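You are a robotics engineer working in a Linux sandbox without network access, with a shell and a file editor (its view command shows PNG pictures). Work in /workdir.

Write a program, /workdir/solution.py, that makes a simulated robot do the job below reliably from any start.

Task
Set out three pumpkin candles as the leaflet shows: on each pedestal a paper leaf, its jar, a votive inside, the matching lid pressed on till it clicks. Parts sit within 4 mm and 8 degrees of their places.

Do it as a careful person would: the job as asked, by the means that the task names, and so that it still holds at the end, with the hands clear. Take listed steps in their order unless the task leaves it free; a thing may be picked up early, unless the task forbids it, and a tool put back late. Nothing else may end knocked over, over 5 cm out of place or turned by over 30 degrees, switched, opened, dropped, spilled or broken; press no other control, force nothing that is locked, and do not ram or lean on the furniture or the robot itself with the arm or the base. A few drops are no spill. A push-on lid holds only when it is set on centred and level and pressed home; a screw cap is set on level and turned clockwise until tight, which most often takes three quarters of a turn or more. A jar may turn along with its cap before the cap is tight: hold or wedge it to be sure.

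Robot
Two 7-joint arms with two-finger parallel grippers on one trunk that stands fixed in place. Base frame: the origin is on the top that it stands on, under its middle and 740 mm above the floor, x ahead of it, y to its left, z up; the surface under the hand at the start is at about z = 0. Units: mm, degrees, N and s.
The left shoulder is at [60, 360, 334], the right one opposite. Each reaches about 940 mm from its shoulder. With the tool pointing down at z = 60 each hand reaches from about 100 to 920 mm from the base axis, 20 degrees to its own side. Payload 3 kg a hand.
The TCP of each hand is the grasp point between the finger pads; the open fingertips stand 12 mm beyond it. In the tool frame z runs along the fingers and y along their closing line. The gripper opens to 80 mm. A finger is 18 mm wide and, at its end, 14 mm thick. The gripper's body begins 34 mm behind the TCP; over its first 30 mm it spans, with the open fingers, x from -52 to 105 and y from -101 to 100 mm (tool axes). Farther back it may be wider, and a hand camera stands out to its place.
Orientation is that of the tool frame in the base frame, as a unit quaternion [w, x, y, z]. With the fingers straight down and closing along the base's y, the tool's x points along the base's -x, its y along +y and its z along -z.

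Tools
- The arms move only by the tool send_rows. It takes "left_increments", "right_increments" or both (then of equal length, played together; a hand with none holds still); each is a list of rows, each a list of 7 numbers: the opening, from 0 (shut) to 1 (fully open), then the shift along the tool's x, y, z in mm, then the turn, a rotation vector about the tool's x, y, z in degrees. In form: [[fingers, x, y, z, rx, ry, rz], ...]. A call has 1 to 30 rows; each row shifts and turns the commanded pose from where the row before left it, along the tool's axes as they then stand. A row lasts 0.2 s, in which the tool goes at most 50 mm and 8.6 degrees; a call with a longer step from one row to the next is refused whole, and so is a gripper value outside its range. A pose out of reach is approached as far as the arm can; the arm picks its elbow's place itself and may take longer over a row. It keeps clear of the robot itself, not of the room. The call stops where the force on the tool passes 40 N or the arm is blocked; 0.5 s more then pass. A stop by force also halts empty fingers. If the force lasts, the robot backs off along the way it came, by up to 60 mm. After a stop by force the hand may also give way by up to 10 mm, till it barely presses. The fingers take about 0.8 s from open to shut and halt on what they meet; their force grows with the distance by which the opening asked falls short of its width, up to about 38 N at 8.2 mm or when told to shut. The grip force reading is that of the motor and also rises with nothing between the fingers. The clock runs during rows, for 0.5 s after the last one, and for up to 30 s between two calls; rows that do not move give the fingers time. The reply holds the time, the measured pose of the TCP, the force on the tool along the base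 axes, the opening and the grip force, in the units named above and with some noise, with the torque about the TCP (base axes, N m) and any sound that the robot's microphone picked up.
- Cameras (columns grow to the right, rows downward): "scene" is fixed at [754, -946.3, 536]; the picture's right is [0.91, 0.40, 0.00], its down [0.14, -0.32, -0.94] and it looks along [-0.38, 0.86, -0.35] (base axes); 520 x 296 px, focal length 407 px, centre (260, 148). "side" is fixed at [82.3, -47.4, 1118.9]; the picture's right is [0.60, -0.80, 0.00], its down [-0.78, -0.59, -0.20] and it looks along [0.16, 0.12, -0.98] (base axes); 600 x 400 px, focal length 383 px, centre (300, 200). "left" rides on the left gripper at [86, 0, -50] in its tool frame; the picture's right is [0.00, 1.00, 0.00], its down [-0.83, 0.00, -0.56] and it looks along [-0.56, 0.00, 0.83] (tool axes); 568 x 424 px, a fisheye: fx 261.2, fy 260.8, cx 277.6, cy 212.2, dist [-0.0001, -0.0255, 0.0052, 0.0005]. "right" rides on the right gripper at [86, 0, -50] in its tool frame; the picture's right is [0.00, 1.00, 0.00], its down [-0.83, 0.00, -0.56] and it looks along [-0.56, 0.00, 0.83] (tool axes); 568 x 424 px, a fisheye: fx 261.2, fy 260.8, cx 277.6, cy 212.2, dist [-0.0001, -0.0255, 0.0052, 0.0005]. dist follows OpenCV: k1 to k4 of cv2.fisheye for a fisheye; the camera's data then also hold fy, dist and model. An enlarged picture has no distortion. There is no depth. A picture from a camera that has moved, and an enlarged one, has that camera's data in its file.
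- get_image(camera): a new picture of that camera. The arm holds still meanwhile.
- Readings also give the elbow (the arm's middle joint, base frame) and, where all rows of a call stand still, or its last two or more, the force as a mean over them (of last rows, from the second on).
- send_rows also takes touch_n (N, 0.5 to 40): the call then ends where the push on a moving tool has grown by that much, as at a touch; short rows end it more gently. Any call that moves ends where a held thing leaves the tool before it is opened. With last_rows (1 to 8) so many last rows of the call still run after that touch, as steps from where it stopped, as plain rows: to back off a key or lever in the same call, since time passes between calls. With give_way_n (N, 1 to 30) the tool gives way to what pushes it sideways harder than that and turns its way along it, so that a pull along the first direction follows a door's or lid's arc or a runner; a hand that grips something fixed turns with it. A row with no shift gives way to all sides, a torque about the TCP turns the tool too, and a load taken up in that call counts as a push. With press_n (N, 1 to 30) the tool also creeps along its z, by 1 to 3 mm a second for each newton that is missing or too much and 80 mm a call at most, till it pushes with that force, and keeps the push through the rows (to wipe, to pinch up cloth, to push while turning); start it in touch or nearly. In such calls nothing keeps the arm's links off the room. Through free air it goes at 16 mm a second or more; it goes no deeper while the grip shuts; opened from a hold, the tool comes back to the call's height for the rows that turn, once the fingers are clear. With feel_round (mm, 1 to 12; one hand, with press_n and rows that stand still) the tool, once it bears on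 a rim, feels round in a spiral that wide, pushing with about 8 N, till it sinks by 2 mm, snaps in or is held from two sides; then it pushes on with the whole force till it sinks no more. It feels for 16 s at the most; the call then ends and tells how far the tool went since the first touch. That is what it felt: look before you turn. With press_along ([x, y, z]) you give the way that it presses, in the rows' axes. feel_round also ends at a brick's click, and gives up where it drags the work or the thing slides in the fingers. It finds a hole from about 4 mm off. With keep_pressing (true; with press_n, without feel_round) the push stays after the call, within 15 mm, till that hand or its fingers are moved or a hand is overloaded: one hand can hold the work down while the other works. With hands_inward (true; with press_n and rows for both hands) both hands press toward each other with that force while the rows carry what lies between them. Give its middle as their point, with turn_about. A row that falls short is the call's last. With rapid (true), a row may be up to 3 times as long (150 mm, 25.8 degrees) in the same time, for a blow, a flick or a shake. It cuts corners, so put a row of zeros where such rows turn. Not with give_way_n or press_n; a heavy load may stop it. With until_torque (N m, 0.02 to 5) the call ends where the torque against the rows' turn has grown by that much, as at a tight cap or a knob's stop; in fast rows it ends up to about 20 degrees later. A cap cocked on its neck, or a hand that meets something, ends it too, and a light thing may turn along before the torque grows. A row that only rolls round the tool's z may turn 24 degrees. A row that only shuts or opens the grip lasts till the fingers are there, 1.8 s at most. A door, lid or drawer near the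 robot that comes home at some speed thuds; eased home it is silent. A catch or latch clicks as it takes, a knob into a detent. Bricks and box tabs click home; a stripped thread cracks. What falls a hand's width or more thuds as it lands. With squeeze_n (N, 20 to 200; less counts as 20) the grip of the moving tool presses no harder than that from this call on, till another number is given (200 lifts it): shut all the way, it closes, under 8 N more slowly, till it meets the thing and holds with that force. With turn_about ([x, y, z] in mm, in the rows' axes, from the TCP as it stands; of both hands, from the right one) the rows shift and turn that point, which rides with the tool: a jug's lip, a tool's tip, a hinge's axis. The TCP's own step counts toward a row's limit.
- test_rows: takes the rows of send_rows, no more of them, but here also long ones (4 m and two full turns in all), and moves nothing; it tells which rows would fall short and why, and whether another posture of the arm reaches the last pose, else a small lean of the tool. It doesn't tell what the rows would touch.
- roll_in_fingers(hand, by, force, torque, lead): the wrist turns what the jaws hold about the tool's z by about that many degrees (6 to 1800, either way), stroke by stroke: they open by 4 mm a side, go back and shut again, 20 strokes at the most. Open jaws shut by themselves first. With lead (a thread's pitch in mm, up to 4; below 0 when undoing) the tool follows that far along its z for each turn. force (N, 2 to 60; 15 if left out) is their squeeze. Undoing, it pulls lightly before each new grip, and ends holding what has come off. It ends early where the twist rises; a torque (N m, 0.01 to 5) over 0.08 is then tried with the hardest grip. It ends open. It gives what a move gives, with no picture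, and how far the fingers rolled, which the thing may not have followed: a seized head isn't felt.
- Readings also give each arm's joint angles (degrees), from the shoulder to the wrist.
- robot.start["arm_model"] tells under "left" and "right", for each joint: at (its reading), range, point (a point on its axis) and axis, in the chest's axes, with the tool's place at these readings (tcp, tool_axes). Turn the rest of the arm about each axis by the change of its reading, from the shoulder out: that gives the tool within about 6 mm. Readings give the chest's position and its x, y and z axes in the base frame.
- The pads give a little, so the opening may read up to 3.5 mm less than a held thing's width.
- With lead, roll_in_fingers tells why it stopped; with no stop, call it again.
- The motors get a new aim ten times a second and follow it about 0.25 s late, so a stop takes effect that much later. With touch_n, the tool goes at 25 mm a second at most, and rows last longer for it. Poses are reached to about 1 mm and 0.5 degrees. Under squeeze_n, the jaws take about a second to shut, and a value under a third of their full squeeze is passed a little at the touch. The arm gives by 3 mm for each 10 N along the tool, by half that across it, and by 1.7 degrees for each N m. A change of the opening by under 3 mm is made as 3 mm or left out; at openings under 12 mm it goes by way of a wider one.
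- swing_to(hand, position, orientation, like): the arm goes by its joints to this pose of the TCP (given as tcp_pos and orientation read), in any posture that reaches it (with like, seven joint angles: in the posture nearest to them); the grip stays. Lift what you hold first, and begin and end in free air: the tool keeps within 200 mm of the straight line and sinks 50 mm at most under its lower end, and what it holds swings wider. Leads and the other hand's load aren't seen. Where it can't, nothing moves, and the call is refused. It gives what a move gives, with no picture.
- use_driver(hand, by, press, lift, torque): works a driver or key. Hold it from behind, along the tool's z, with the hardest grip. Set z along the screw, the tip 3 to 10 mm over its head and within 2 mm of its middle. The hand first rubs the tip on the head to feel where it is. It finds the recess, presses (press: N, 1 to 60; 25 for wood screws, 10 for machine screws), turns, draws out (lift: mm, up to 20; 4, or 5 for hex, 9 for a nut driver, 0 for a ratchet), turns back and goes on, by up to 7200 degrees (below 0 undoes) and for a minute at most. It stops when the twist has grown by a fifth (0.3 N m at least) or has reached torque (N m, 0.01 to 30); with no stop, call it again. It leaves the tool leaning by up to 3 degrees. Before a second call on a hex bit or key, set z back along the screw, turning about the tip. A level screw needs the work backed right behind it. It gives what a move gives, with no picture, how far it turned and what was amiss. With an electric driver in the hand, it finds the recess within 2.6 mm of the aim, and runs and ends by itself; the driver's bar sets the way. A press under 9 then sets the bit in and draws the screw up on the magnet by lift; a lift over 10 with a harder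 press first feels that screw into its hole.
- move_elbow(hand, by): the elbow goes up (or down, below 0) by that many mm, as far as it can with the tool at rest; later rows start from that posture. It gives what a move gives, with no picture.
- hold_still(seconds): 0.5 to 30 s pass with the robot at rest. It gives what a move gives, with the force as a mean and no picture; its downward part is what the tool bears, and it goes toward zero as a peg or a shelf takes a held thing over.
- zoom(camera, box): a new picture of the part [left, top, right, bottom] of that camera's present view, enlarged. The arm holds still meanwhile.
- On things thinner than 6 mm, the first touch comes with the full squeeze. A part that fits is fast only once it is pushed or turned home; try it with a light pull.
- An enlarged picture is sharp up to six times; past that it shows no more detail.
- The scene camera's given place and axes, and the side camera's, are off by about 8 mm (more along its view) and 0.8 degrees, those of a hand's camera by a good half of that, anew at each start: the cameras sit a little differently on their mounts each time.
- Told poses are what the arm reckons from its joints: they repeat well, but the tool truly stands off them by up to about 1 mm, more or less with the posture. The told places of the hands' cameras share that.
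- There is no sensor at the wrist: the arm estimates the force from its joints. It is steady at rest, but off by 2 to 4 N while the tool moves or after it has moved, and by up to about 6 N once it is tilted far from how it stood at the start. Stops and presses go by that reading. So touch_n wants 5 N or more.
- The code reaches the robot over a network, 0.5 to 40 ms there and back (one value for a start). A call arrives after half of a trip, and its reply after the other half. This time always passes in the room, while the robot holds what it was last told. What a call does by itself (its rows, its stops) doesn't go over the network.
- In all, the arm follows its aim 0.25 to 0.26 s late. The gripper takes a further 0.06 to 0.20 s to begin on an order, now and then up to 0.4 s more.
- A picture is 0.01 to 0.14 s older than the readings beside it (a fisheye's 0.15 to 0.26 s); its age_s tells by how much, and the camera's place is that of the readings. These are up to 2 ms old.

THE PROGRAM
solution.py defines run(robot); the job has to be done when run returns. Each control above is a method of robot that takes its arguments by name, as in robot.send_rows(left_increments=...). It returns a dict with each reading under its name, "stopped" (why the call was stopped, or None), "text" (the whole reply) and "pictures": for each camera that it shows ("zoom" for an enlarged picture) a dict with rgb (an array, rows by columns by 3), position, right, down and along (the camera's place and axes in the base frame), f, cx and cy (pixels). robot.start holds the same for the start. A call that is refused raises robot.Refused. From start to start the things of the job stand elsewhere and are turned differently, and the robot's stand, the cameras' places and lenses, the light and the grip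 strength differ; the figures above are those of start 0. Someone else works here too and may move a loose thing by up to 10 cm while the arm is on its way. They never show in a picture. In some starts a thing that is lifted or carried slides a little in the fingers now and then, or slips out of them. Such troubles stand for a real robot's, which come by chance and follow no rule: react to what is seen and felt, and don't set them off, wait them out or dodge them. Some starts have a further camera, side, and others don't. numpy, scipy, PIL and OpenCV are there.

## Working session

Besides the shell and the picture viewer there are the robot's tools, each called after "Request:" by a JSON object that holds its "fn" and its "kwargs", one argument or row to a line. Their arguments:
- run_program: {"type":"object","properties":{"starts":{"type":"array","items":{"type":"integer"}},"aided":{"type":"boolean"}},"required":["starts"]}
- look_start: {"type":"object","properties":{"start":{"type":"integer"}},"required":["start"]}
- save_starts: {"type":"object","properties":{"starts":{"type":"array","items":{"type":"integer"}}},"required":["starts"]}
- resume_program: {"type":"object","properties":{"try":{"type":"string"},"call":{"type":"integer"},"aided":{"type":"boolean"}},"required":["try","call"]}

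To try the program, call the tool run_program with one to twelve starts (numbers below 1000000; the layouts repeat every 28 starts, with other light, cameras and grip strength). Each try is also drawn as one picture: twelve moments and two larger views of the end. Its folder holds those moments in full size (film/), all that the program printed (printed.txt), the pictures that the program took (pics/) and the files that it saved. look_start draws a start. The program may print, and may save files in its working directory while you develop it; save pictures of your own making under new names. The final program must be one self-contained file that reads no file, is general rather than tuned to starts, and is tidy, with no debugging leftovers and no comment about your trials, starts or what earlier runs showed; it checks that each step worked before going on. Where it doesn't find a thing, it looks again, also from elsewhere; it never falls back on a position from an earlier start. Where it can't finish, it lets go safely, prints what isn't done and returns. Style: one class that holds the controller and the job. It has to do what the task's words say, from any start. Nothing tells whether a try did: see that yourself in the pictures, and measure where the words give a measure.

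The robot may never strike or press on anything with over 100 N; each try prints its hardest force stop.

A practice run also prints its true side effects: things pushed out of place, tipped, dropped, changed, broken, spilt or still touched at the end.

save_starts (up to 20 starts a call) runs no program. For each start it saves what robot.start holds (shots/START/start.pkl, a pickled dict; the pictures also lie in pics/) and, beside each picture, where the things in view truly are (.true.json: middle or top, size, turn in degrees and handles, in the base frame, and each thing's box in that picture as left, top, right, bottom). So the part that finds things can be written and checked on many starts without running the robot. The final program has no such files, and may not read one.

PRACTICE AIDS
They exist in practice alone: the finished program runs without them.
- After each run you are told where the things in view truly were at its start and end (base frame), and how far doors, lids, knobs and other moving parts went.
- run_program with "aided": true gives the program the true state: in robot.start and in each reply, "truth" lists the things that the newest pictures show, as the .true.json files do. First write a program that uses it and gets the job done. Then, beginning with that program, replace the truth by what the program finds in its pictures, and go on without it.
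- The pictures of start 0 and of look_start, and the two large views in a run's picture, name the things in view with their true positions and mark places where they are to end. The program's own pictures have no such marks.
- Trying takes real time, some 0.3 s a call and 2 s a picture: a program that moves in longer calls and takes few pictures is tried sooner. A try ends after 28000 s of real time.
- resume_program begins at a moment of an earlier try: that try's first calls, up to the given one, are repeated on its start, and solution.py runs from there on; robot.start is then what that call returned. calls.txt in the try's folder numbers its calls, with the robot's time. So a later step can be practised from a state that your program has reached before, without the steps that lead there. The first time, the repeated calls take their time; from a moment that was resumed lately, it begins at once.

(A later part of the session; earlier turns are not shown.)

```bash
cd /workdir && cat src/b_vision.py && cat src/c_things.py
```

```text
# ---------------------------------------------------------------- vision

# Colours as (log red/green, log green/blue), less those of the table top.
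PALETTE = [('table', 0.0, 0.0), ('table', 0.05, 0.08), ('pale', -0.11, -0.14), ('pale', -0.16, -0.28),
           ('blue', -0.42, -0.48), ('green', -0.25, 0.39), ('red', 0.62, -0.12),
           ('orange', 0.26, 0.34), ('orange', 0.48, 0.45), ('orange', 0.33, 0.08)]
CONTRAST = np.array([2.5, 2.0, 1.0], np.float32)    # what two chromas and brightness count at an edge


def make_view(picture, mount=np.eye(4), table=None):
    """A picture with its camera, which sits off its told place by the mount."""
    told = shift(*picture['position'])
    axes = np.column_stack([picture['right'], picture['down'], picture['along']])
    told[:3, :3] = Rotation.from_matrix(axes).as_matrix()
    red, green, blue = cv2.split(np.log(picture['rgb'].astype(np.float32) + 8))
    return Record(told=told, pose=told @ mount, table=table, shape=red.shape,
                  f=np.array([picture['f'], picture.get('fy', picture['f'])]),
                  centre=np.array([picture['cx'], picture['cy']]) - 0.5,
                  dist=picture['dist'] if picture.get('model') == 'fisheye' else None,
                  pixels=np.dstack([red - green, green - blue, (red + green + blue) / 3]),
                  open=np.ones(red.shape, np.float32))


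def project(camera, points):
    seen = (np.asarray(points, float) - camera.pose[:3, 3]) @ camera.pose[:3, :3]
    if camera.dist is None:
        return camera.centre + camera.f * seen[..., :2] / np.maximum(seen[..., 2:], 1)
    angle = np.arctan2(size(seen[..., :2]), seen[..., 2])[..., None]
    bent = angle * np.polyval([*camera.dist[::-1], 1], np.minimum(angle, 1.3) ** 2)
    return camera.centre + camera.f * unit(seen[..., :2]) * bent


def sample(camera, image, points):
    """What the image holds where a 2-d array of points shows; zero outside it."""
    return cv2.remap(image, project(camera, points).astype(np.float32), None, cv2.INTER_LINEAR)


def aimed(view, target, radius, scale):
    """A virtual camera at the view's place that looks at a target with scale mm to the pixel."""
    ray = target - view.pose[:3, 3]
    down = unit(np.cross(ray, view.pose[:3, 0]))
    pose = view.pose.copy()
    pose[:3, :3] = np.column_stack([np.cross(down, unit(ray)), down, unit(ray)])
    half = int(radius / scale)
    return Record(pose=pose, f=size(ray) / scale, centre=half, dist=None, shape=(2 * half + 1,) * 2,
                  depth=size(ray))


def screen(camera):
    """The points, at its target's depth, that the pixels of a virtual camera show."""
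    rows, columns = camera.shape
    flat = (lattice(range(rows), range(columns))[:, ::-1] - camera.centre) / camera.f
    return apply(camera.pose, np.column_stack([flat, np.ones(len(flat))]) * camera.depth).reshape(rows, columns, 3)


def polygon(camera, piece):
    """The corners of a piece's outline, clockwise in the picture: a flat piece is taken as it
    is listed, any other as convex."""
    points, flat = piece
    pixels = np.clip(project(camera, points), -2e4, 2e4)
    if not flat:
        order = cv2.convexHull(pixels.astype(np.float32), returnPoints=False)[:, 0]
        points, pixels = points[order], pixels[order]
    if cv2.contourArea(pixels.astype(np.float32), oriented=True) < 0:
        points, pixels = points[::-1], pixels[::-1]
    return points, pixels


def posed(pieces, pose):
    return [(apply(pose, piece), np.ptp(piece[:, 2]) == 0) for piece in pieces]


def silhouette(camera, pieces):
    mask = np.zeros(camera.shape, np.uint8)
    for piece in pieces:
        cv2.fillPoly(mask, [np.round(polygon(camera, piece)[1] * 16).astype(np.int32)], 1, shift=4)
    return mask


def grown(mask, pixels):
    return cv2.dilate(mask, cv2.getStructuringElement(cv2.MORPH_ELLIPSE, (2 * pixels + 1,) * 2))


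def contour(camera, kind, pose, gap):
    """Points along the visible edges of a thing, about gap pixels apart, with outward normals."""
    from_above = (camera.pose[:3, 3] - pose[:3, 3]) @ pose[:3, 2] > kind.middle[2]
    cover, found = np.zeros(camera.shape, np.uint8), []
    for layer in kind.layers if from_above else kind.layers[::-1]:
        pieces = posed(layer, pose)
        outlines = [np.hstack(polygon(camera, piece)) for piece in pieces]
        starts = np.vstack(outlines)
        sides = np.vstack([np.roll(outline, -1, 0) for outline in outlines]) - starts
        ends = np.cumsum(size(sides[:, 3:]))
        along = np.arange(gap / 2, ends[-1], gap)
        side = np.searchsorted(ends, along)
        spots = starts[side] + sides[side] * (1 - (ends[side] - along) / size(sides[side, 3:]))[:, None]
        normals = unit(sides[side, 3:])[:, ::-1] * [1, -1]
        mask = np.zeros(camera.shape, np.uint8)
        for outline in outlines:
            cv2.fillPoly(mask, [np.round(outline[:, 3:] * 16).astype(np.int32)], 1, shift=4)
        u, v = np.clip(np.round(spots[:, 3:] + 1.7 * normals), 0, camera.shape[0] - 1).astype(int).T
        free = (mask[v, u] == 0) & (grown(cover, 2)[v, u] == 0)
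        marks = np.tile([(free.sum() + 10) ** -0.5, layer is kind.layers[-1]], (len(spots), 1))
        found.append(np.hstack([spots, normals, marks])[free])
        cover |= mask
    found = np.vstack(found)
    return Record(points=found[:, :3], pixels=found[:, 3:5], normals=found[:, 5:7],
                  weights=found[:, 7] / found[:, 7].sum(), outer=found[:, 8], cover=cover)


def colour_names(chroma):
    nearest = cdist(chroma.reshape(-1, 2), [entry[1:] for entry in PALETTE]).argmin(1)
    return np.array([entry[0] for entry in PALETTE])[nearest].reshape(chroma.shape[:-1])


def colour_map(view, colour):
    """How much each pixel of a view has the colour, from 0 to 1."""
    small = cv2.resize(view.pixels[..., :2], None, fx=0.5, fy=0.5, interpolation=cv2.INTER_AREA) - view.table
    wood = size(small) < 0.09
    if wood.mean() > 0.15:
        small -= np.median(small[wood], 0)
    return cv2.resize((colour_names(small) == colour).astype(np.float32), view.shape[::-1])


def match(view, hue, kind, guesses, slack):
    """Slides each guessed pose across the picture by up to slack mm, to where its edges and
    its colour agree best.  Returns (score, pose) pairs, best first."""
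    middle = apply(guesses[0], [kind.middle])[0]
    camera = aimed(view, middle, kind.reach * 1.3 + slack, kind.grain)
    stamp = aimed(view, middle, kind.reach * 1.3, kind.grain)
    points = screen(camera)
    blur = max(0.6, 0.5 * size(project(view, points[camera.centre, camera.centre + 1]) - project(view, middle)))
    usable = sample(view, view.open, points) > 0.99
    tint = (sample(view, cv2.GaussianBlur(hue, (0, 0), blur), points) - 0.4) * usable
    pixels = sample(view, cv2.GaussianBlur(view.pixels, (0, 0), blur), points) * CONTRAST
    across, down = (cv2.Sobel(pixels, -1, *order, scale=1 / 8) for order in ((1, 0), (0, 1)))
    inner = grown((~usable).astype(np.uint8), 2) == 0
    edges = []
    for angle in np.arange(8) * np.pi / 8:
        strength = size(across * np.cos(angle) + down * np.sin(angle))
        squarely = (strength ** 2 / ((across ** 2 + down ** 2).sum(-1) + 1e-9)) ** 4
        edges.append(np.where(inner, squarely * strength / (strength + 0.04), 0.25).astype(np.float32))
    edges = [cv2.GaussianBlur(edge, (0, 0), 0.8) for edge in edges]
    span = camera.shape[0] - stamp.shape[0] + 1
    results = []
    for guess in guesses:
        line = contour(stamp, kind, guess, 3)
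        stencil = (2.0 * line.cover - grown(line.cover, 4)) / line.cover.sum()
        score = cv2.matchTemplate(tint.astype(np.float32), stencil.astype(np.float32), cv2.TM_CCORR) * kind.trust
        sectors = np.round(np.arctan2(line.normals[:, 1], line.normals[:, 0]) * 8 / np.pi).astype(int) % 8
        for (u, v), sector, weight in zip(np.clip(np.round(line.pixels), 0, stamp.shape[0] - 1).astype(int),
                                          sectors, line.weights):
            score += weight * edges[sector][v:v + span, u:u + span]
        row, col = np.unravel_index(score.argmax(), score.shape)
        slide = points[row + stamp.centre, col + stamp.centre] - middle
        results.append((score[row, col], shift(*slide) @ guess))
    return sorted(results, key=lambda result: -result[0])


def edge_offsets(view, hue, kind, pose, reach):
    """Searches the picture for the edges of a thing, up to reach mm to either side of where the
    pose puts them."""
    camera = aimed(view, apply(pose, [kind.middle])[0], kind.reach * 1.4, kind.reach / 110)
    line = contour(camera, kind, pose, 4)
    rays = unit(line.points - view.pose[:3, 3])
    tangents = unit(np.cross(rays, line.normals @ camera.pose[:3, :2].T))
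    normals = np.cross(tangents, rays)
    pixel = 1 / np.median(size(project(view, line.points + normals) - project(view, line.points)))
    blur = max(1.1 * pixel, reach / 12)
    steps = np.linspace(-1, 1, 61) * (reach + 2 * blur)
    spacing = steps[1] - steps[0]
    across = line.points[:, None] + steps[:, None] * normals[:, None]
    profile = sum(sample(view, view.pixels, across + side * blur * tangents[:, None]) for side in (-1.5, 0, 1.5)) / 3
    slope = size(gaussian_filter1d(profile * CONTRAST, blur / spacing, axis=1, order=1)) * blur / spacing
    fade = -gaussian_filter1d(sample(view, hue, across), 7, axis=1, order=1, mode='nearest') * 7 / 0.4
    usable = sample(view, view.open, across) > 0.99
    usable = gaussian_filter1d(usable.astype(float), blur / spacing, axis=1) > 0.995
    peaks = (slope >= np.roll(slope, 1, 1)) & (slope >= np.roll(slope, -1, 1)) & usable & (np.abs(steps) <= reach)
    merit = peaks * np.sqrt(slope) * np.exp(-0.5 * (steps / reach) ** 2)
    merit *= 1 + 2 * kind.trust * line.outer[:, None] * np.clip(fade, 0, 1)
    rows, best = np.arange(len(merit)), np.clip(merit.argmax(1), 1, len(steps) - 2)
    before, top, after = (slope[rows, best + k] for k in (-1, 0, 1))
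    offsets = steps[best] + spacing * np.clip(0.5 * (before - after) / np.minimum(before - 2 * top + after, -1e-9), -1, 1)
    shown = usable[:, len(steps) // 2]
    return Record(points=line.points, normals=normals, offsets=offsets, pixel=pixel, weights=line.weights * shown,
                  sure=np.minimum(top / 0.03, 1) ** 2 * (merit.max(1) > 0))


def fit(views, hues, kind, pose, spread, reaches, mount=np.eye(4), mount_spread=(0,) * 6, frame=np.eye(4)):
    """Fits a thing's pose, and the camera's mount if that is given room, to the edges in the views.
    spread tells how far the pose may stray along and about the axes of frame.  Returns the pose
    and mount, the share of the edges that were in view, and the share of those that agree."""
    room = np.maximum(np.concatenate([spread, mount_spread]), 1e-4)
    axes, strayed = frame[:3, :3], np.zeros(12)
    for reach in reaches:
        found, slopes = [], []
        for view, hue in zip(views, hues):
            if any(mount_spread):
                view.pose = view.told @ mount
            edges = edge_offsets(view, hue, kind, pose, reach)
            lever = np.radians(np.cross(edges.points - pose[:3, 3], edges.normals))
            swing = np.radians(np.cross(edges.points - view.pose[:3, 3], edges.normals))
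            eye = view.pose[:3, :3]
            slopes.append(np.hstack([edges.normals @ axes, lever @ axes, -edges.normals @ eye, -swing @ eye]))
            found.append(np.column_stack([edges.offsets, edges.weights, edges.sure,
                                          np.full(len(lever), 0.25 + edges.pixel)]))
        slope = np.vstack(slopes)
        offsets, weights, sure, noise = np.vstack(found).T
        step = np.zeros(12)
        for share in (0.6, 0.4, 0.25, 0.2):
            scale = np.maximum(share * reach, noise)
            pull = 40 * weights * sure / (scale ** 2 * (1 + ((offsets - slope @ step) / scale) ** 2) ** 2)
            step = np.linalg.solve(slope.T * pull @ slope + np.diag(room ** -2),
                                   slope.T @ (pull * offsets) - strayed / room ** 2)
        strayed += step
        pose = nudged(pose, np.concatenate([axes @ step[:3], axes @ step[3:6]]))
        mount = mount @ nudged(np.eye(4), step[6:])
    agree = weights * sure * np.exp(-((offsets - slope @ step) / noise) ** 2)
    return Record(pose=pose, mount=mount, shown=weights.sum() / len(views), quality=agree.sum() / (weights.sum() + 1e-3))


# ---------------------------------------------------------------- the things

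def leaf(half_outline):
    half = np.reshape(half_outline, (-1, 2))
    blade = np.vstack([half, half[-2:0:-1] * [1, -1]])
    blade = np.column_stack([blade, np.full(len(blade), 0.5)])
    root = half[-1, 0]
    stalk = tube([(root + x, z, 2) for x, z in ((0, 2), (-4, 4), (-6.5, 9), (-8, 17), (-8.6, 26))])
    return Record(name='leaf', layers=[stalk, [blade]], middle=(0, 0, 0), reach=75, grain=2.5, trust=2.0)


MAPLE = leaf([61.3, 0, 35.4, 11.1, 34.7, 19.4, 6.4, 12.6, 16.7, 27.9, 11.6, 34.2, 16.8, 54.2, -7.3, 40.4, -16.4, 43,
              -27.5, 23.6, -34.9, 31.1, -56.5, 37.4, -48, 19.1, -49.5, 0])
OAK = leaf([68.3, 0, 67.6, 4.4, 64, 9.6, 60.6, 11, 51, 12.3, 46.3, 15.9, 46.4, 18.8, 51.2, 27.5, 50.9, 30.8, 46, 34.2,
            41.6, 34.2, 38, 32.3, 31.1, 25.6, 27.1, 25.3, 22.4, 29.3, 22.1, 32.2, 24, 43, 22.5, 46.6, 19.8, 47.9,
            14.5, 47.9, 9.5, 45.8, 6.3, 41.1, 3.5, 32.8, 0, 28.9, -5.9, 28.2, -7.8, 30.5, -9.3, 41.3, -11.6, 42.9,
            -14.6, 43, -20, 40.8, -23.2, 37.9, -27, 25.3, -29.3, 20.9, -32.6, 18.4, -34.4, 19.3, -36.7, 24.2,
            -41.5, 27, -46.4, 24.8, -49.3, 20.7, -52, 12.1, -58.7, 4.2, -59.3, 0])
BIRCH = leaf([67, 0, 66, 2, 61, 3.5, 51.5, 10.5, 41, 16.8, 31.5, 25.5, 19, 35.2, 4.6, 43.6, -3, 45.6, -11.5, 47.5,
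              -21, 46.6, -28.4, 44.9, -35.3, 41.6, -42.4, 35.5, -49.3, 25.6, -53, 17.5, -54.6, 10, -54.3, 0])
JAR = Record(name='jar', middle=(0, 0, 24), reach=36, grain=1.0, trust=0.5,
             layers=[[ring(20.6, 47.4)],
                     lobes([(21.2, 0.3), (23.7, 3), (27, 8), (29.1, 16), (29.7, 26), (29.3, 36), (27.5, 43), (27, 47.4)], 0.09)])
VOTIVE = Record(name='votive', middle=(0, 0, 15), reach=24, grain=0.8, trust=0.5,
                layers=[[ring(17.6, 30)], [np.vstack([drum(18.3, 0, 28.5), ring(17.3, 30)])]])
LID = Record(name='lid', middle=(0, 0, 20), reach=32, grain=0.9, trust=0.5,
             layers=[tube([(0, 22, 6.3), (0, 31.5, 4.85), (2.1, 40.7, 4.9), (5.9, 45.6, 4.8)]),
                     lobes([(25.7, 7.1), (26.4, 8.5), (25.5, 13.8), (23.7, 16.7), (19.9, 20), (13.6, 22.2)], 0.07)
                     + [drum(19, 0, 7)]])
PEDESTALS = [(-135, 40), (135, 56), (0, 75)]
RISER = Record(name='riser', middle=(0, 0, 30), reach=200, grain=3.0, trust=0.5,
               layers=[[drum(42, top - 8, top, x) for x, top in PEDESTALS], [lattice((-185, 185), (-55, 55), (0, 18))]])
```

```bash
cd /workdir && cat t_vis.py t_shape.py sv.py tr.py pk.py mont.py
```

```text
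import time,sys
exec(''.join(open(f'src/{n}.py').read() for n in('a_head','b_vision','c_things')))
from sv import *
from mont import mont
np.set_printoptions(suppress=True,precision=1,linewidth=200)
def table_ref(v):
    g=lattice(range(100,600,10),range(-350,500,10),[0])[None];c=sample(v,cv2.GaussianBlur(v.pixels,(0,0),1),g)[0,:,:2]
    warm=c[c.sum(1)>=np.median(c.sum(1))];ref=np.median(warm,0)
    return np.median(c[size(c-ref)<0.1],0)
def draw(pic,v,kind,pose):
    im=pic['rgb'][:,:,::-1].copy();cam=aimed(v,apply(pose,[kind.middle])[0],kind.reach*1.4,kind.reach/110)
    for u in project(v,contour(cam,kind,pose,5).points):cv2.circle(im,(int(u[0]*16),int(u[1]*16)),14,(0,255,0),-1,shift=4)
    return im
def settle(v,pose,z):
    ray=pose[:3,3]-v.pose[:3,3];return shift(*(ray*(z-pose[2,3])/ray[2]))@pose
def crop(im,v,p,w=110):
    u=np.clip(project(v,p).astype(int),w,568-w);return cv2.resize(im[u[1]-w:u[1]+w,u[0]-w:u[0]+w],(240,240))
def rests(kind):
    Zs=lambda n,s:spin(Z,np.arange(0,n,s))
    if kind.name=='leaf':return [shift(z=8)@t for t in Zs(360,12)]
    if kind is JAR:return [*Zs(36,12),*[t@shift(-24,0,28)@spin(Y,88)@spin(Z,18) for t in Zs(360,15)]]
    if kind is VOTIVE:return [np.eye(4),*[t@shift(-15,0,18.3)@spin(Y,90) for t in Zs(360,15)]]
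    return list(Zs(360,12))
if __name__=='__main__':
  ims=[];bad=[];E={}
  for s,d in surveys():
    ref={h:table_ref(make_view(d[h])) for h in('left','right')};mount={}
    for h,t,p,z in d['zooms']:
        n=t['name'];c=np.array(t['centre'])
        if 'riser' not in n:continue
        v=make_view(z,table=ref[h]);hue=colour_map(v,'pale');T=shift(c[0],c[1],0)@spin(Z,t['yaw'])
        r=fit([v],[hue],RISER,T,[.3,.3,0,0,0,.3],(14,10,6,4,3,2),np.eye(4),[4,4,6,.4,.4,.4]);mount[h]=r.mount
        print(s,h,step_between(np.eye(4),r.mount).round(2),round(r.quality,2),end=' | ')
    print()
    for h,t,p,z in d['zooms']:
        n=t['name'];c=np.array(t['centre'])
        if 'riser' in n:continue
        col={'white':'pale','votive':'pale'}.get(n.split()[0],n.split()[0])
        true={'jar':JAR,'lid':LID,'candle':VOTIVE}.get(n.split()[-1]) or {'red':MAPLE,'orange':OAK,'green':BIRCH}[col]
        v=make_view(z,mount[h],ref[h]);hue=colour_map(v,col);res=[];t0=time.time()
        for kind in {'pale':[JAR,LID,VOTIVE],'orange':[OAK,JAR,LID],'blue':[JAR,LID],'red':[MAPLE],'green':[BIRCH]}[col]:
            G=[shift(p[0],p[1],0)@g for g in rests(kind)];M=match(v,hue,kind,G,22);best=None
            for sc,T in M[:3]:
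                z0=[g for g in G if np.allclose(g[:3,:3],T[:3,:3])][0][2,3];T=settle(v,T,z0)
                if kind.name=='leaf':r=fit([v],[hue],kind,T,[20,20,6,10,10,20],(12,10,8,6,4,3,2,1.5))
                else:r=fit([v],[hue],kind,T,[10,10,1.5,.3,.3,20] if tilt(T)<10 else [10,10,1.5,8,8,20],(4,3,2,1.5))
                r.kind=kind;r.sc=sc
                if best is None or r.quality>best.quality:best=r
            res.append(best)
        r=[x for x in res if x.kind is true][0];other=max([x.quality for x in res if x.kind is not true],default=0)
        mid=apply(r.pose,[[0,0,t['size'][2]/2]])[0];e=mid-c;per={'jar':36,'votive':1e-3}.get(true.name,360);ey=(heading(r.pose)-t['yaw']+per/2)%per-per/2
        E.setdefault((true.name,col),[]).append([*e,ey,tilt(r.pose)-t['tilt'],r.quality*100,(r.quality-other)*100,r.sc*100,(r.sc-max([x.sc for x in res if x.kind is not true],default=0))*100,(time.time()-t0)*10])
        if size(e[:2])>4 or abs(ey)>8 or abs(tilt(r.pose)-t['tilt'])>5 or r.quality-other<.1:
            print('   BAD',len(bad),s,n,e,round(ey),round(tilt(r.pose)),t['tilt'],round(r.quality,2),round(other,2));bad.append(crop(draw(z,v,true,r.pose),v,c,200 if true.name=='leaf' else 110))
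  for k,e in E.items():e=np.array(e);print(k,'\n  med',np.median(e,0),'\n  min',e.min(0),'\n  max',e.max(0))
  if bad:mont(bad[:42],'v/a.png',7)
from t_vis import *
from pk import L
from scipy.optimize import minimize
np.set_printoptions(suppress=True,precision=2,linewidth=200)
M0=nudged(np.eye(4),np.load('cal0.npy'));M20=nudged(np.eye(4),np.load('cal20.npy'))
def V(run,n,M):
    p=L(run,n);v=make_view(p,M,np.array([.2,.34]));v.pic=p;return v
def lobed(r,z,dent):
    a=np.linspace(0,2*np.pi,80,endpoint=False);k=r*(1-dent*(1-np.abs(np.cos(5*a))**1*0-np.cos(5*((a+np.pi/10)%(np.pi/5)-np.pi/10))))
    return np.column_stack([k*np.cos(a),k*np.sin(a),z+0*a])
def big(v,kind,T,w=None):
    cam=aimed(v,apply(T,[kind.middle])[0],kind.reach*1.25,kind.reach/160);im=sample(v,v.pic['rgb'][:,:,::-1].copy(),screen(cam))
    for u in contour(cam,kind,T,7).pixels:cv2.circle(im,(int(u[0]*16),int(u[1]*16)),14,(0,255,0),-1,shift=4)
    return im
ims=[]
J=Record(**vars(JAR));J.layers=[JAR.layers[0],[lobed(27,47.4,.09)],JAR.layers[1]]
for k in (0,1,3,4):
    v=V(6,f'jar{k}',M0);r=fit([v],[colour_map(v,'orange')],J,shift(431,440,0)@spin(Z,61),[5,5,1,.1,.1,5],(3,2,1.5,1));print('jar',r.pose[:3,3],heading(r.pose),r.quality);ims.append(big(v,J,r.pose))
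for k in range(3):
    v=V(7,f'vot{k}',M20);hue=colour_map(v,'pale')
    T=match(v,hue,VOTIVE,[shift(489,184,0)],10)[0][1];r=fit([v],[hue],VOTIVE,settle(v,T,0),[5,5,1,.1,.1,0],(3,2,1.5,1));print('vot',r.pose[:3,3],r.quality);ims.append(big(v,VOTIVE,r.pose))
v=V(6,'vot1',M0);r=fit([v],[colour_map(v,'pale')],VOTIVE,shift(296,-121,0),[5,5,1,.1,.1,0],(3,2,1.5,1));ims.append(big(v,VOTIVE,r.pose))
for k in range(6):
    v=V(7,f'lid{k}',M20);r=fit([v],[colour_map(v,'blue')],LID,shift(381,-87,0)@spin(Z,-174),[5,5,1,.1,.1,5],(3,2,1.5,1));print('lid',r.pose[:3,3],heading(r.pose),r.quality);ims.append(big(v,LID,r.pose))
for k in (1,2):
    v=V(6,f'lid{k}',M0);r=fit([v],[colour_map(v,'orange')],LID,shift(473,-10,0)@spin(Z,5),[5,5,1,.1,.1,5],(3,2,1.5,1));print('lid',r.pose[:3,3],heading(r.pose),r.quality);ims.append(big(v,LID,r.pose))
mont(ims,'v/a.png',4)
import glob,pickle
def surveys():
    return [(int(d.split('start')[1].split('/')[0]),pickle.load(open(d,'rb'))) for d in sorted(glob.glob('/workdir/runs/*/survey.pkl'))]
import json,glob,pickle,sys
def truth(s):
    out=[]
    for f in sorted(glob.glob(f'shots/{s}/pics/*.true.json')):
        for t in json.load(open(f))['things']:
            if not any(o['name']==t['name'] and o['centre']==t['centre'] for o in out): out.append(t)
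    return sorted(out,key=lambda t:t['name'].split()[::-1])
if __name__=='__main__':
  for s in map(int,sys.argv[1:]):
    d=pickle.load(open(f'shots/{s}/start.pkl','rb'))
    print('==',s,list(d['pictures']),d['left_tcp_pos'],d['right_tcp_pos'],d['chest position'])
    print('; '.join(f"{t['name'].split()[0][:3]}{t['name'].split()[-1][:4]} {[int(c) for c in t['centre']]} y{int(t['yaw'])}"+(f" T{t['tilt']}" if t['tilt'] else '')+(f" {t['size']}" if 'riser' in t['name'] and t['size']!=[370,110,75] else '') for t in truth(s)))
import pickle,cv2,numpy as np
from mont import mont
def L(run,n):
    import glob
    d=glob.glob(f'/workdir/runs/{run:03d}_*')[0]
    r=pickle.load(open(f'{d}/{n}.pkl','rb')); return list(r['pictures'].values())[0]
def bgr(c): return c['rgb'][:,:,::-1].copy()
import sys,cv2,numpy as np
def mont(files,out,cols,scale=1.0):
    ims=[cv2.imread(f) if isinstance(f,str) else f for f in files]
    ims=[i for i in ims if i is not None]
    ims=[cv2.resize(i,None,fx=scale,fy=scale,interpolation=cv2.INTER_CUBIC if scale>1 else cv2.INTER_AREA) for i in ims]
    H=max(i.shape[0] for i in ims);W=max(i.shape[1] for i in ims)
    rows=(len(ims)+cols-1)//cols
    M=np.zeros((rows*H,cols*W,3),np.uint8)
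    for k,i in enumerate(ims):
        r,c=divmod(k,cols);M[r*H:r*H+i.shape[0],c*W:c*W+i.shape[1]]=i
    cv2.imwrite(out,M)
if __name__=='__main__':
    mont(sys.argv[4:],sys.argv[1],int(sys.argv[2]),float(sys.argv[3]))
```

```bash
cd /workdir && cat solution.py base.py kin.py && ls runs && cat shots/0/pics/000_side.true.json | head -c 2500; python tr.py 0 1 2 3 4 5 6 7 8 9 10 11 12 13
```

```text
import sys; sys.path.insert(0,'/workdir')
from base import *
import base; base.print=lambda *a:None
def run(robot):
    b=B(robot);out={'start':{k:v for k,v in robot.start.items() if k!='pictures'}}
    T=list(robot.start['truth'])
    def add(r):
        for t in r.get('truth',[]):
            if not any(o['name']==t['name'] and np.linalg.norm(np.subtract(o['centre'],t['centre']))<5 for o in T):T.append(t)
    for h in('left','right'):
        p,R=b.pose(h);b.send(h,b.rows(h,[p[0],p[1],420],R))
    for h,y in(('left',300),('right',-300)):
        R=Ry(80-55.9)@DOWN;swing(b,h,np.array([380,y,600])-R@CAM,R)
    out['state']=robot.hold_still(seconds=.5);cams={}
    for h in('left','right'):
        r=robot.get_image(camera=h);add(r);out[h]=cams[h]=r['pictures'][h]
    rng=np.random.default_rng(0);out['zooms']=[]
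    def zoom(h,p,rad,t):
        c=cams[h];u=project(c,p);w=max(47,rad/np.linalg.norm(p-c['position'])*c['f'])
        u=np.clip(u,w,[568-w,424-w])
        r=robot.zoom(camera=h,box=[float(x) for x in(u[0]-w,u[1]-w,u[0]+w,u[1]+w)]);out['zooms'].append((h,t,p,r['pictures']['zoom']))
    for t in T:
        p=np.array(t['centre'])
        if 'riser' in t['name']:
            for h in cams:zoom(h,p,240,t)
        elif 'leaflet' in t['name'] or 'rest' in t['name']:continue
        else:zoom('left' if p[1]>0 else 'right',p+[*rng.normal(size=2)*7,0],90,t)
    out['truth']=T
    pickle.dump(out,open('survey.pkl','wb'))
import numpy as np, cv2, pickle, time
from scipy.spatial.transform import Rotation as Rot
DOWN=np.diag([-1.,1,-1])
def Rz(a): return Rot.from_euler('z',a,degrees=True).as_matrix()
def Ry(a): return Rot.from_euler('y',a,degrees=True).as_matrix()
def Rx(a): return Rot.from_euler('x',a,degrees=True).as_matrix()
def q2R(q): return Rot.from_quat([q[1],q[2],q[3],q[0]]).as_matrix()
def R2q(R):
    q=Rot.from_matrix(R).as_quat(); return [q[3],q[0],q[1],q[2]]
class B:
    def __init__(s,robot):
        s.r=robot; s.last=robot.start; s.g={'left':1.,'right':1.}; s.n=0
    def pose(s,h): return np.array(s.last[h+'_tcp_pos']),q2R(s.last[h+'_orientation'])
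    def rows(s,h,p,R,g=None,step=40,dstep=7):
        p0,R0=s.pose(h); p=np.array(p,float)
        if g is not None: s.g[h]=g
        rv=Rot.from_matrix(R0.T@R).as_rotvec(degrees=True)
        n=max(1,int(np.ceil(max(np.linalg.norm(p-p0)/step,np.linalg.norm(rv)/dstep))))
        out=[];Rc=R0
        for i in range(n):
            out.append([s.g[h],*(Rc.T@(p-p0)/n),*(rv/n)])
            Rc=Rc@Rot.from_rotvec(rv/n,degrees=True).as_matrix()
        return [[float(x) for x in r] for r in out]
    def send(s,h,rows,**k):
        for i in range(0,len(rows),30):
            s.last=s.r.send_rows(**{h+'_increments':rows[i:i+30]},**k)
            if s.last['stopped']: print('STOP',s.last['stopped']);break
        return s.last
    def go(s,h,p,R,g=None,step=40,dstep=7,**k):
        r=s.send(h,s.rows(h,p,R,g,step,dstep),**k)
        pp,RR=s.pose(h)
        print(h,'go',np.round(p,1),'err',np.round(pp-p,1),round(np.degrees(Rot.from_matrix(R.T@RR).magnitude()),2),'q',r[h+'_joint angles'],'F',r[h+'_contact_force'],'t',r['time_s'],list(r.get('pictures',{})))
        return r
    def grip(s,h,g,**k):
        s.g[h]=g
        r=s.send(h,[[g,0,0,0,0,0,0]],**k); print('grip',r[h+'_gripper_width'],r[h+'_grasp_force'],r[h+'_contact_force'],r['time_s']); return r
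    def save(s,name,r):
        pickle.dump(r,open(f'{name}.pkl','wb'))
    def pic(s,cam,name):
        r=s.r.get_image(camera=cam); s.save(name,r); return r
    def zoom(s,cam,box,name):
        r=s.r.zoom(camera=cam,box=[float(b) for b in box]); s.save(name,r); return r
def project(c,P):
    P=np.asarray(P,float)-c['position']
    x,y,z=P@c['right'],P@c['down'],P@c['along']
    if c.get('model')=='fisheye':
        r=np.hypot(x,y);t=np.arctan2(r,z);k=c['dist']
        td=t*(1+k[0]*t**2+k[1]*t**4+k[2]*t**6+k[3]*t**8)/np.maximum(r,1e-9)
        return np.stack([c['cx']+c['f']*x*td,c['cy']+c['fy']*y*td],-1)
    return np.stack([c['cx']+c['f']*x/z,c['cy']+c.get('fy',c['f'])*y/z],-1)
from kin import Arm
CAM=np.array([86.,0,-50])
def view(target,dist,az,el):
    """tool pose whose camera looks at target from az (deg, direction of gaze), el (deg below horizon)"""
    R=Rz(az)@Ry(el-55.9)@DOWN
    g=Rz(az)@np.array([np.cos(np.radians(el)),0,-np.sin(np.radians(el))])
    return np.array(target)-g*dist-R@CAM,R
def posture(b,h,p,R):
    a=Arm(b.r.start['arm_model'][h],np.array(b.r.start['chest position']))
    rng=np.random.default_rng(0)
    sg=-1 if h=='left' else 1
    az=np.arctan2(p[1]-a.pt[0][1],p[0]-60)*sg
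    q0=np.radians([0,-10,0,130,0,60,0])+rng.normal(size=(40,7))*[.5,.3,.5,.3,.5,.3,1.5];q0[:,0]+=az
    q0=np.clip(q0,a.lo,a.hi)
    rest=np.radians([0,-10,0,130,0,60,-45]);rest[0]=az
    q,e=a.ik(np.array(p,float),R,q0,rest=rest)
    c=((q-rest)**2*[1,1,1,.2,1,.2,.05]).sum(1)+e*10
    i=np.argmin(c); return np.degrees(q[i]),e[i]
def swing(b,h,p,R):
    q,e=posture(b,h,p,R)
    try:
        r=b.last=b.r.swing_to(hand=h,position=[float(x) for x in p],orientation=[float(x) for x in R2q(R)],like=[float(x) for x in q])
    except b.r.Refused as x:
        print('REFUSED',np.round(p),np.round(q),e,x); return None
    pp,RR=b.pose(h)
    print(h,'swing',np.round(p,1),'err',np.round(pp-p,1),round(np.degrees(Rot.from_matrix(R.T@RR).magnitude()),2),'like',np.round(q),round(e,1),'q',r[h+'_joint angles'],'t',r['time_s'],r['stopped'])
    return r
def zoomat(b,h,c,p,rad,name):
    u=project(c,p); w=max(47,rad/np.linalg.norm(np.array(p)-c['position'])*c['f'])
    try: return b.zoom(h,[u[0]-w,u[1]-w,u[0]+w,u[1]+w],name)
    except b.r.Refused as x: print('zoom refused',u,w,x)
import numpy as np
from scipy.spatial.transform import Rotation as Rot
class Arm:
    def __init__(s,m,chest):
        s.at=np.radians(m['at']); s.lo,s.hi=np.radians(m['range']).T
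        s.pt=np.array(m['point'])+chest; s.ax=np.array(m['axis']); s.ax/=np.linalg.norm(s.ax,axis=1)[:,None]
        s.tcp=np.array(m['tcp'])+chest; s.R=Rot.from_matrix(np.array(m['tool_axes']).T).as_matrix()
    def fk(s,q):
        q=np.atleast_2d(q);N=len(q)
        R=np.tile(np.eye(3),(N,1,1));t=np.zeros((N,3));P=[];A=[]
        for j in range(7):
            P.append(R@s.pt[j]+t);A.append(R@s.ax[j])
            Rj=Rot.from_rotvec((q[:,j]-s.at[j])[:,None]*s.ax[j]).as_matrix()
            t=t+np.einsum('nij,nj->ni',R,s.pt[j]-Rj@s.pt[j]);R=R@Rj
        return R@s.tcp+t,R@s.R,np.stack(P,1),np.stack(A,1)
    def ik(s,p,R,q,it=60,rest=None):
        q=np.atleast_2d(q).copy()
        for i in range(it):
            pp,RR,P,A=s.fk(q)
            e=np.concatenate([(p-pp)/300,Rot.from_matrix(R@RR.transpose(0,2,1)).as_rotvec()],1)
            J=np.concatenate([np.cross(A,pp[:,None]-P)/300,A],2).transpose(0,2,1)
            Ji=J.transpose(0,2,1)@np.linalg.inv(J@J.transpose(0,2,1)+1e-4*np.eye(6))
            d=np.einsum('nij,nj->ni',Ji,e)
            if rest is not None and i<it-15:
                z=(rest-q)*0.2; d+=z-np.einsum('nij,nj->ni',Ji@J,z)
            d/=np.maximum(1,np.abs(d).max(1)/0.4)[:,None]
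            q=np.clip(q+d,s.lo+0.02,s.hi-0.02)
        return q,np.linalg.norm(e,axis=1)*300
003_start7
004_start0
005_start0
006_start0
007_start20
008_start25
009_start10
009_start19
009_start4
010_start28
010_start31
010_start34
010_start35
010_start37
010_start39
010_start40
010_start43
010_start45
010_start48
010_start51
010_start54
{"time_s": 0.0, "things": [{"name": "grey candle riser", "centre": [307.0, 115.0, 38.0], "size": [370.0, 110.0, 75.0], "yaw": -82.0, "tilt": 0, "foot_top_z": [0.0, 75.0], "box": [242, 140, 367, 230]}, {"name": "red maple paper leaf", "centre": [457.0, 587.0, 25.0], "size": [122.0, 109.0, 28.0], "yaw": 130.0, "tilt": 14, "foot_top_z": [-4.0, 55.0], "box": [197, 49, 233, 75]}, {"name": "white pumpkin jar", "centre": [160.0, 246.0, 24.0], "size": [59.0, 59.0, 48.0], "yaw": 56.0, "tilt": 0, "foot_top_z": [0.0, 48.0], "box": [227, 185, 249, 205]}, {"name": "votive candle", "centre": [123.0, 124.0, 19.0], "size": [37.0, 37.0, 38.0], "yaw": 7.0, "tilt": 0, "foot_top_z": [0.0, 38.0], "box": [256, 224, 270, 237]}, {"name": "orange oak paper leaf", "centre": [89.0, 584.0, 23.0], "size": [138.0, 96.0, 28.0], "yaw": 135.0, "tilt": 9, "foot_top_z": [-4.0, 51.0]}, {"name": "blue pumpkin jar", "centre": [526.0, -145.0, 24.0], "size": [59.0, 59.0, 48.0], "yaw": 133.0, "tilt": 0, "foot_top_z": [0.0, 48.0], "box": [408, 167, 430, 188]}, {"name": "votive candle", "centre": [156.0, -117.0, 19.0], "size": [37.0, 37.0, 38.0], "yaw": -82.0, "tilt": 0, "foot_top_z": [0.0, 38.0], "box": [330, 266, 344, 279]}, {"name": "green birch paper leaf", "centre": [210.0, 399.0, 14.0], "size": [134.0, 96.0, 28.0], "yaw": -90.0, "tilt": 0, "foot_top_z": [0.0, 28.0], "box": [192, 138, 228, 168]}, {"name": "orange pumpkin jar", "centre": [431.0, 440.0, 24.0], "size": [59.0, 59.0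, 48.0], "yaw": 61.0, "tilt": 0, "foot_top_z": [0.0, 48.0], "box": [235, 79, 255, 101]}, {"name": "votive candle", "centre": [296.0, -121.0, 19.0], "size": [37.0, 37.0, 38.0], "yaw": 30.0, "tilt": 0, "foot_top_z": [0.0, 38.0], "box": [360, 228, 374, 241]}, {"name": "white jar lid", "centre": [491.0, 211.0, 25.0], "size": [53.0, 53.0, 50.0], "yaw": 132.0, "tilt": 0, "foot_top_z": [0.0, 50.0], "box": [307, 112, 324, 128]}, {"name": "blue jar lid", "centre": [628.0, -141.0, 25.0], "size": [53.0, 53.0, 50.0], "yaw": 16.0, "tilt": 0, "foot_top_z": [0.0, 50.0], "box": [426, 144, 439, 161]}, {"name": "orange jar lid", "centre": [473.0, -10.0, 25.0], "size": [53.0, 53.0, 50.0], "yaw": 5.0, "tilt": 0, "foot_top_z": [0.0, 50.0], "box": [361, 158, 379, 175]}, {"name": "candle leaflet", "centre": [660.0, 176.0, 133.0], "size": [420.0, 193.0, 265.0], "yaw": -94.0, "tilt": 0, "foot_top_z": [0.0, 265.0], "box": [286, 0, 451, 150]}]}== 0 ['scene', 'right', 'left', 'side'] [607.4, 320.0, 277.7] [542.7, -158.3, 319.6] [0.0, -0.0, 334.1]
votcand [123, 124, 19] y7; votcand [156, -117, 19] y-82; votcand [296, -121, 19] y30; blujar [526, -145, 24] y133; orajar [431, 440, 24] y61; whijar [160, 246, 24] y56; greleaf [210, 399, 14] y-90; redleaf [457, 587, 25] y130 T14; oraleaf [89, 584, 23] y135 T9; canleaf [660, 176, 133] y-94; blulid [628, -141, 25] y16; oralid [473, -10, 25] y5; whilid [491, 211, 25] y132; grerise [307, 115, 38] y-82
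== 1 ['scene', 'right', 'left', 'side'] [608.4, 110.1, 346.0] [459.6, -310.8, 303.5] [0.0, 0.1, 334.0]
votcand [380, -149, 19] y-17; votcand [334, -244, 19] y-124; votcand [163, -28, 19] y150; blujar [148, 222, 24] y-103; orajar [485, 193, 24] y49; whijar [192, 102, 24] y104; greleaf [441, 550, 14] y156; redleaf [662, 466, 25] y-126 T10; oraleaf [227, 406, 14] y-8; canleaf [674, 136, 133] y-93; blulid [463, -2, 25] y159; oralid [499, -95, 25] y86; whilid [652, -217, 25] y86; grerise [345, 130, 38] y-90
== 2 ['scene', 'right', 'left', 'side'] [626.5, 210.7, 339.6] [500.6, -344.3, 298.6] [0.0, 0.0, 333.8]
votcand [113, -4, 19] y142; votcand [299, -81, 19] y-73; votcand [434, -257, 19] y-125; blujar [481, 179, 24] y172; orajar [93, 211, 24] y13; whijar [223, 429, 24] y-88; greleaf [444, 521, 30] y-106; redleaf [596, 542, 23] y-9 T10; oraleaf [321, 642, 22] y-79 T10; canleaf [663, 213, 133] y-88; blulid [377, -120, 25] y44; oralid [243, -198, 25] y-51; whilid [510, -146, 25] y-160; grerise [338, 177, 38] y-91
== 3 ['scene', 'right', 'left', 'side'] [547.6, 218.4, 336.2] [614.0, -197.2, 331.3] [0.0, 0.1, 333.9]
votcand [146, -63, 19] y23; votcand [249, 245, 19] y144; votcand [297, -167, 19] y-78; blujar [134, 16, 24] y176; orajar [135, 220, 24] y-59; whijar [280, -68, 24] y-98; greleaf [467, 472, 30] y-93; redleaf [649, 500, 27] y16 T13; oraleaf [292, 486, 28] y-111 T16; canleaf [671, 103, 133] y-93; blulid [512, -173, 25] y173; oralid [345, -293, 25] y165; whilid [410, -77, 25] y-83; learest [471, 477, 8] y-95; grerise [389, 186, 38] y81
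== 4 ['scene', 'right', 'left', 'side'] [547.9, 82.3, 348.8] [469.9, -363.1, 325.7] [0.1, 0.2, 334.1]
votcand [332, -124, 19] y-72; votcand [144, -40, 19] y28; votcand [241, -271, 19] y112; blujar [172, 196, 24] y-48; orajar [202, 88, 24] y112; whijar [194, 316, 29] y-70 T86; greleaf [350, 482, 26] y-105 T11; redleaf [521, 489, 23] y-81 T9; oraleaf [113, 518, 24] y-63 T14; canleaf [641, 156, 133] y-101; blulid [454, 37, 25] y-39; oralid [586, -223, 25] y161; whilid [409, -205, 25] y-34; grerise [335, 156, 38] y-88
== 5 ['scene', 'right', 'left', 'side'] [665.4, 143.4, 298.2] [479.9, -289.0, 283.8] [0.0, 0.0, 334.0]
votcand [409, -136, 19] y2; votcand [291, 23, 19] y153; votcand [373, -215, 19] y-145; blujar [263, 181, 24] y-118; orajar [166, 174, 24] y-24; whijar [237, 307, 24] y-51; greleaf [298, 496, 30] y-91; redleaf [476, 525, 25] y99 T13; oraleaf [145, 562, 30] y-83; canleaf [675, 201, 133] y-87; blulid [102, -20, 25] y-32; oralid [587, -170, 25] y-153; whilid [285, -186, 25] y-36; grerise [434, 125, 38] y-82
== 6 ['scene', 'right', 'left', 'side'] [554.9, -73.5, 334.9] [426.5, -482.8, 257.3] [-0.1, 0.1, 333.9]
votcand [195, -292, 19] y72; votcand [466, -313, 19] y-45; votcand [461, -230, 19] y128; blujar [179, -191, 24] y-32; orajar [189, -64, 24] y10; whijar [464, 12, 24] y-105; greleaf [335, 267, 22] y-9 T10; redleaf [521, 223, 24] y14 T10; oraleaf [126, 128, 22] y106 T11; canleaf [647, -125, 133] y-89; blulid [362, -396, 25] y-144; oralid [258, -385, 25] y128; whilid [460, -133, 25] y116; grerise [326, -119, 38] y-86
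== 7 ['scene', 'right', 'left', 'side'] [525.2, -28.2, 337.8] [367.0, -531.4, 346.9] [-0.0, 0.0, 334.1]
votcand [213, -292, 19] y-137; votcand [268, -513, 19] y27; votcand [491, -317, 19] y135; blujar [89, -136, 24] y103; orajar [191, -17, 24] y-7; whijar [490, -62, 24] y-88; greleaf [320, 190, 26] y5 T16; redleaf [479, 331, 22] y105 T10; oraleaf [158, 140, 14] y-125; canleaf [673, -166, 133] y-94; blulid [215, -388, 25] y52; oralid [376, -413, 25] y-20; whilid [455, -182, 25] y-3; learest [382, 238, 8] y-83; grerise [348, -133, 38] y-92
== 8 ['scene', 'right', 'left', 'side'] [598.1, 38.4, 270.5] [506.7, -441.1, 257.1] [0.1, -0.1, 334.1]
votcand [325, -147, 19] y-139; votcand [121, -181, 19] y-122; votcand [389, -202, 19] y97; blujar [193, 34, 24] y93; orajar [158, 168, 24] y-135; whijar [494, 199, 24] y-46; greleaf [361, 482, 30] y-83; redleaf [513, 569, 22] y-37 T10; oraleaf [224, 443, 28] y-57 T14; canleaf [667, 159, 133] y-91; blulid [533, -272, 25] y-126; oralid [227, -136, 25] y88; whilid [595, -140, 25] y-26; grerise [320, 94, 38] y-90
== 9 ['scene', 'right', 'left', 'side'] [523.7, 280.4, 344.8] [518.0, -120.2, 342.0] [0.1, 0.2, 333.9]
votcand [452, -228, 19] y103; votcand [419, 56, 19] y-47; votcand [409, 198, 19] y16; blujar [272, -188, 24] y-171; orajar [44, 196, 24] y-41; whijar [267, 446, 24] y37; greleaf [318, 693, 14] y-65; redleaf [536, 613, 23] y111 T11; oraleaf [157, 690, 24] y94 T9; canleaf [597, 218, 133] y-96; blulid [396, -99, 25] y-164; oralid [291, -68, 25] y149; whilid [37, 100, 25] y-129; grerise [297, 199, 38] y-94
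== 10 ['scene', 'right', 'left', 'side'] [542.1, -49.9, 295.6] [694.3, -360.4, 295.6] [-0.1, -0.0, 334.0]
votcand [172, -168, 19] y-25; votcand [530, -390, 19] y130; votcand [450, -551, 19] y19; blujar [145, -69, 24] y-135; orajar [101, 21, 24] y-179; whijar [192, -345, 24] y-109; greleaf [250, 193, 30] y-84; redleaf [383, 204, 30] y-82; oraleaf [57, 200, 25] y-120 T12; canleaf [679, -110, 133] y-91; blulid [333, -557, 25] y-106; oralid [350, -423, 25] y55; whilid [131, -480, 25] y-164; grerise [323, -106, 38] y-89
== 11 ['scene', 'right', 'left', 'side'] [571.5, 353.5, 269.1] [513.3, -191.9, 335.6] [-0.2, 0.1, 334.0]
votcand [237, 179, 19] y-62; votcand [119, 86, 19] y129; votcand [217, 24, 19] y-105; blujar [486, -70, 24] y-99; orajar [508, 235, 24] y169; whijar [274, -210, 24] y-79; greleaf [461, 358, 28] y82 T14; redleaf [481, 98, 14] y7; oraleaf [309, 472, 23] y-144 T13; canleaf [672, 66, 133] y-92; blulid [475, -166, 25] y13; oralid [368, -263, 25] y-46; whilid [534, -279, 25] y25; learest [460, 394, 8] y-97; grerise [345, 80, 38] y-90
== 12 ['scene', 'right', 'left', 'side'] [609.9, 319.9, 310.3] [694.5, -360.1, 240.8] [-0.1, 0.0, 334.0]
votcand [223, -278, 19] y-153; votcand [192, 16, 19] y-92; votcand [485, 59, 19] y51; blujar [193, 437, 24] y-27; orajar [485, 194, 24] y41; whijar [158, 268, 24] y113; greleaf [418, 501, 30] y-100; redleaf [575, 451, 32] y79 T18; oraleaf [238, 585, 23] y-88 T13; canleaf [649, 108, 133] y-88; blulid [448, -222, 25] y17; oralid [469, -60, 25] y-44; whilid [302, -127, 25] y116; learest [423, 505, 8] y-102; grerise [366, 189, 38] y-91
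== 13 ['scene', 'right', 'left', 'side'] [512.1, 326.3, 338.7] [559.5, -72.4, 347.6] [0.2, -0.1, 334.1]
votcand [485, 208, 19] y62; votcand [431, -46, 19] y27; votcand [470, 34, 19] y-33; blujar [173, 211, 24] y4; orajar [290, 476, 24] y2; whijar [112, -22, 24] y-95; greleaf [471, 383, 14] y95; redleaf [602, 564, 24] y-86 T12; oraleaf [243, 653, 30] y-67; canleaf [683, 236, 133] y-89; blulid [296, -30, 25] y107; oralid [301, -203, 25] y106; whilid [468, -137, 25] y-85; learest [395, 596, 8] y-104; grerise [331, 225, 38] y-91
```

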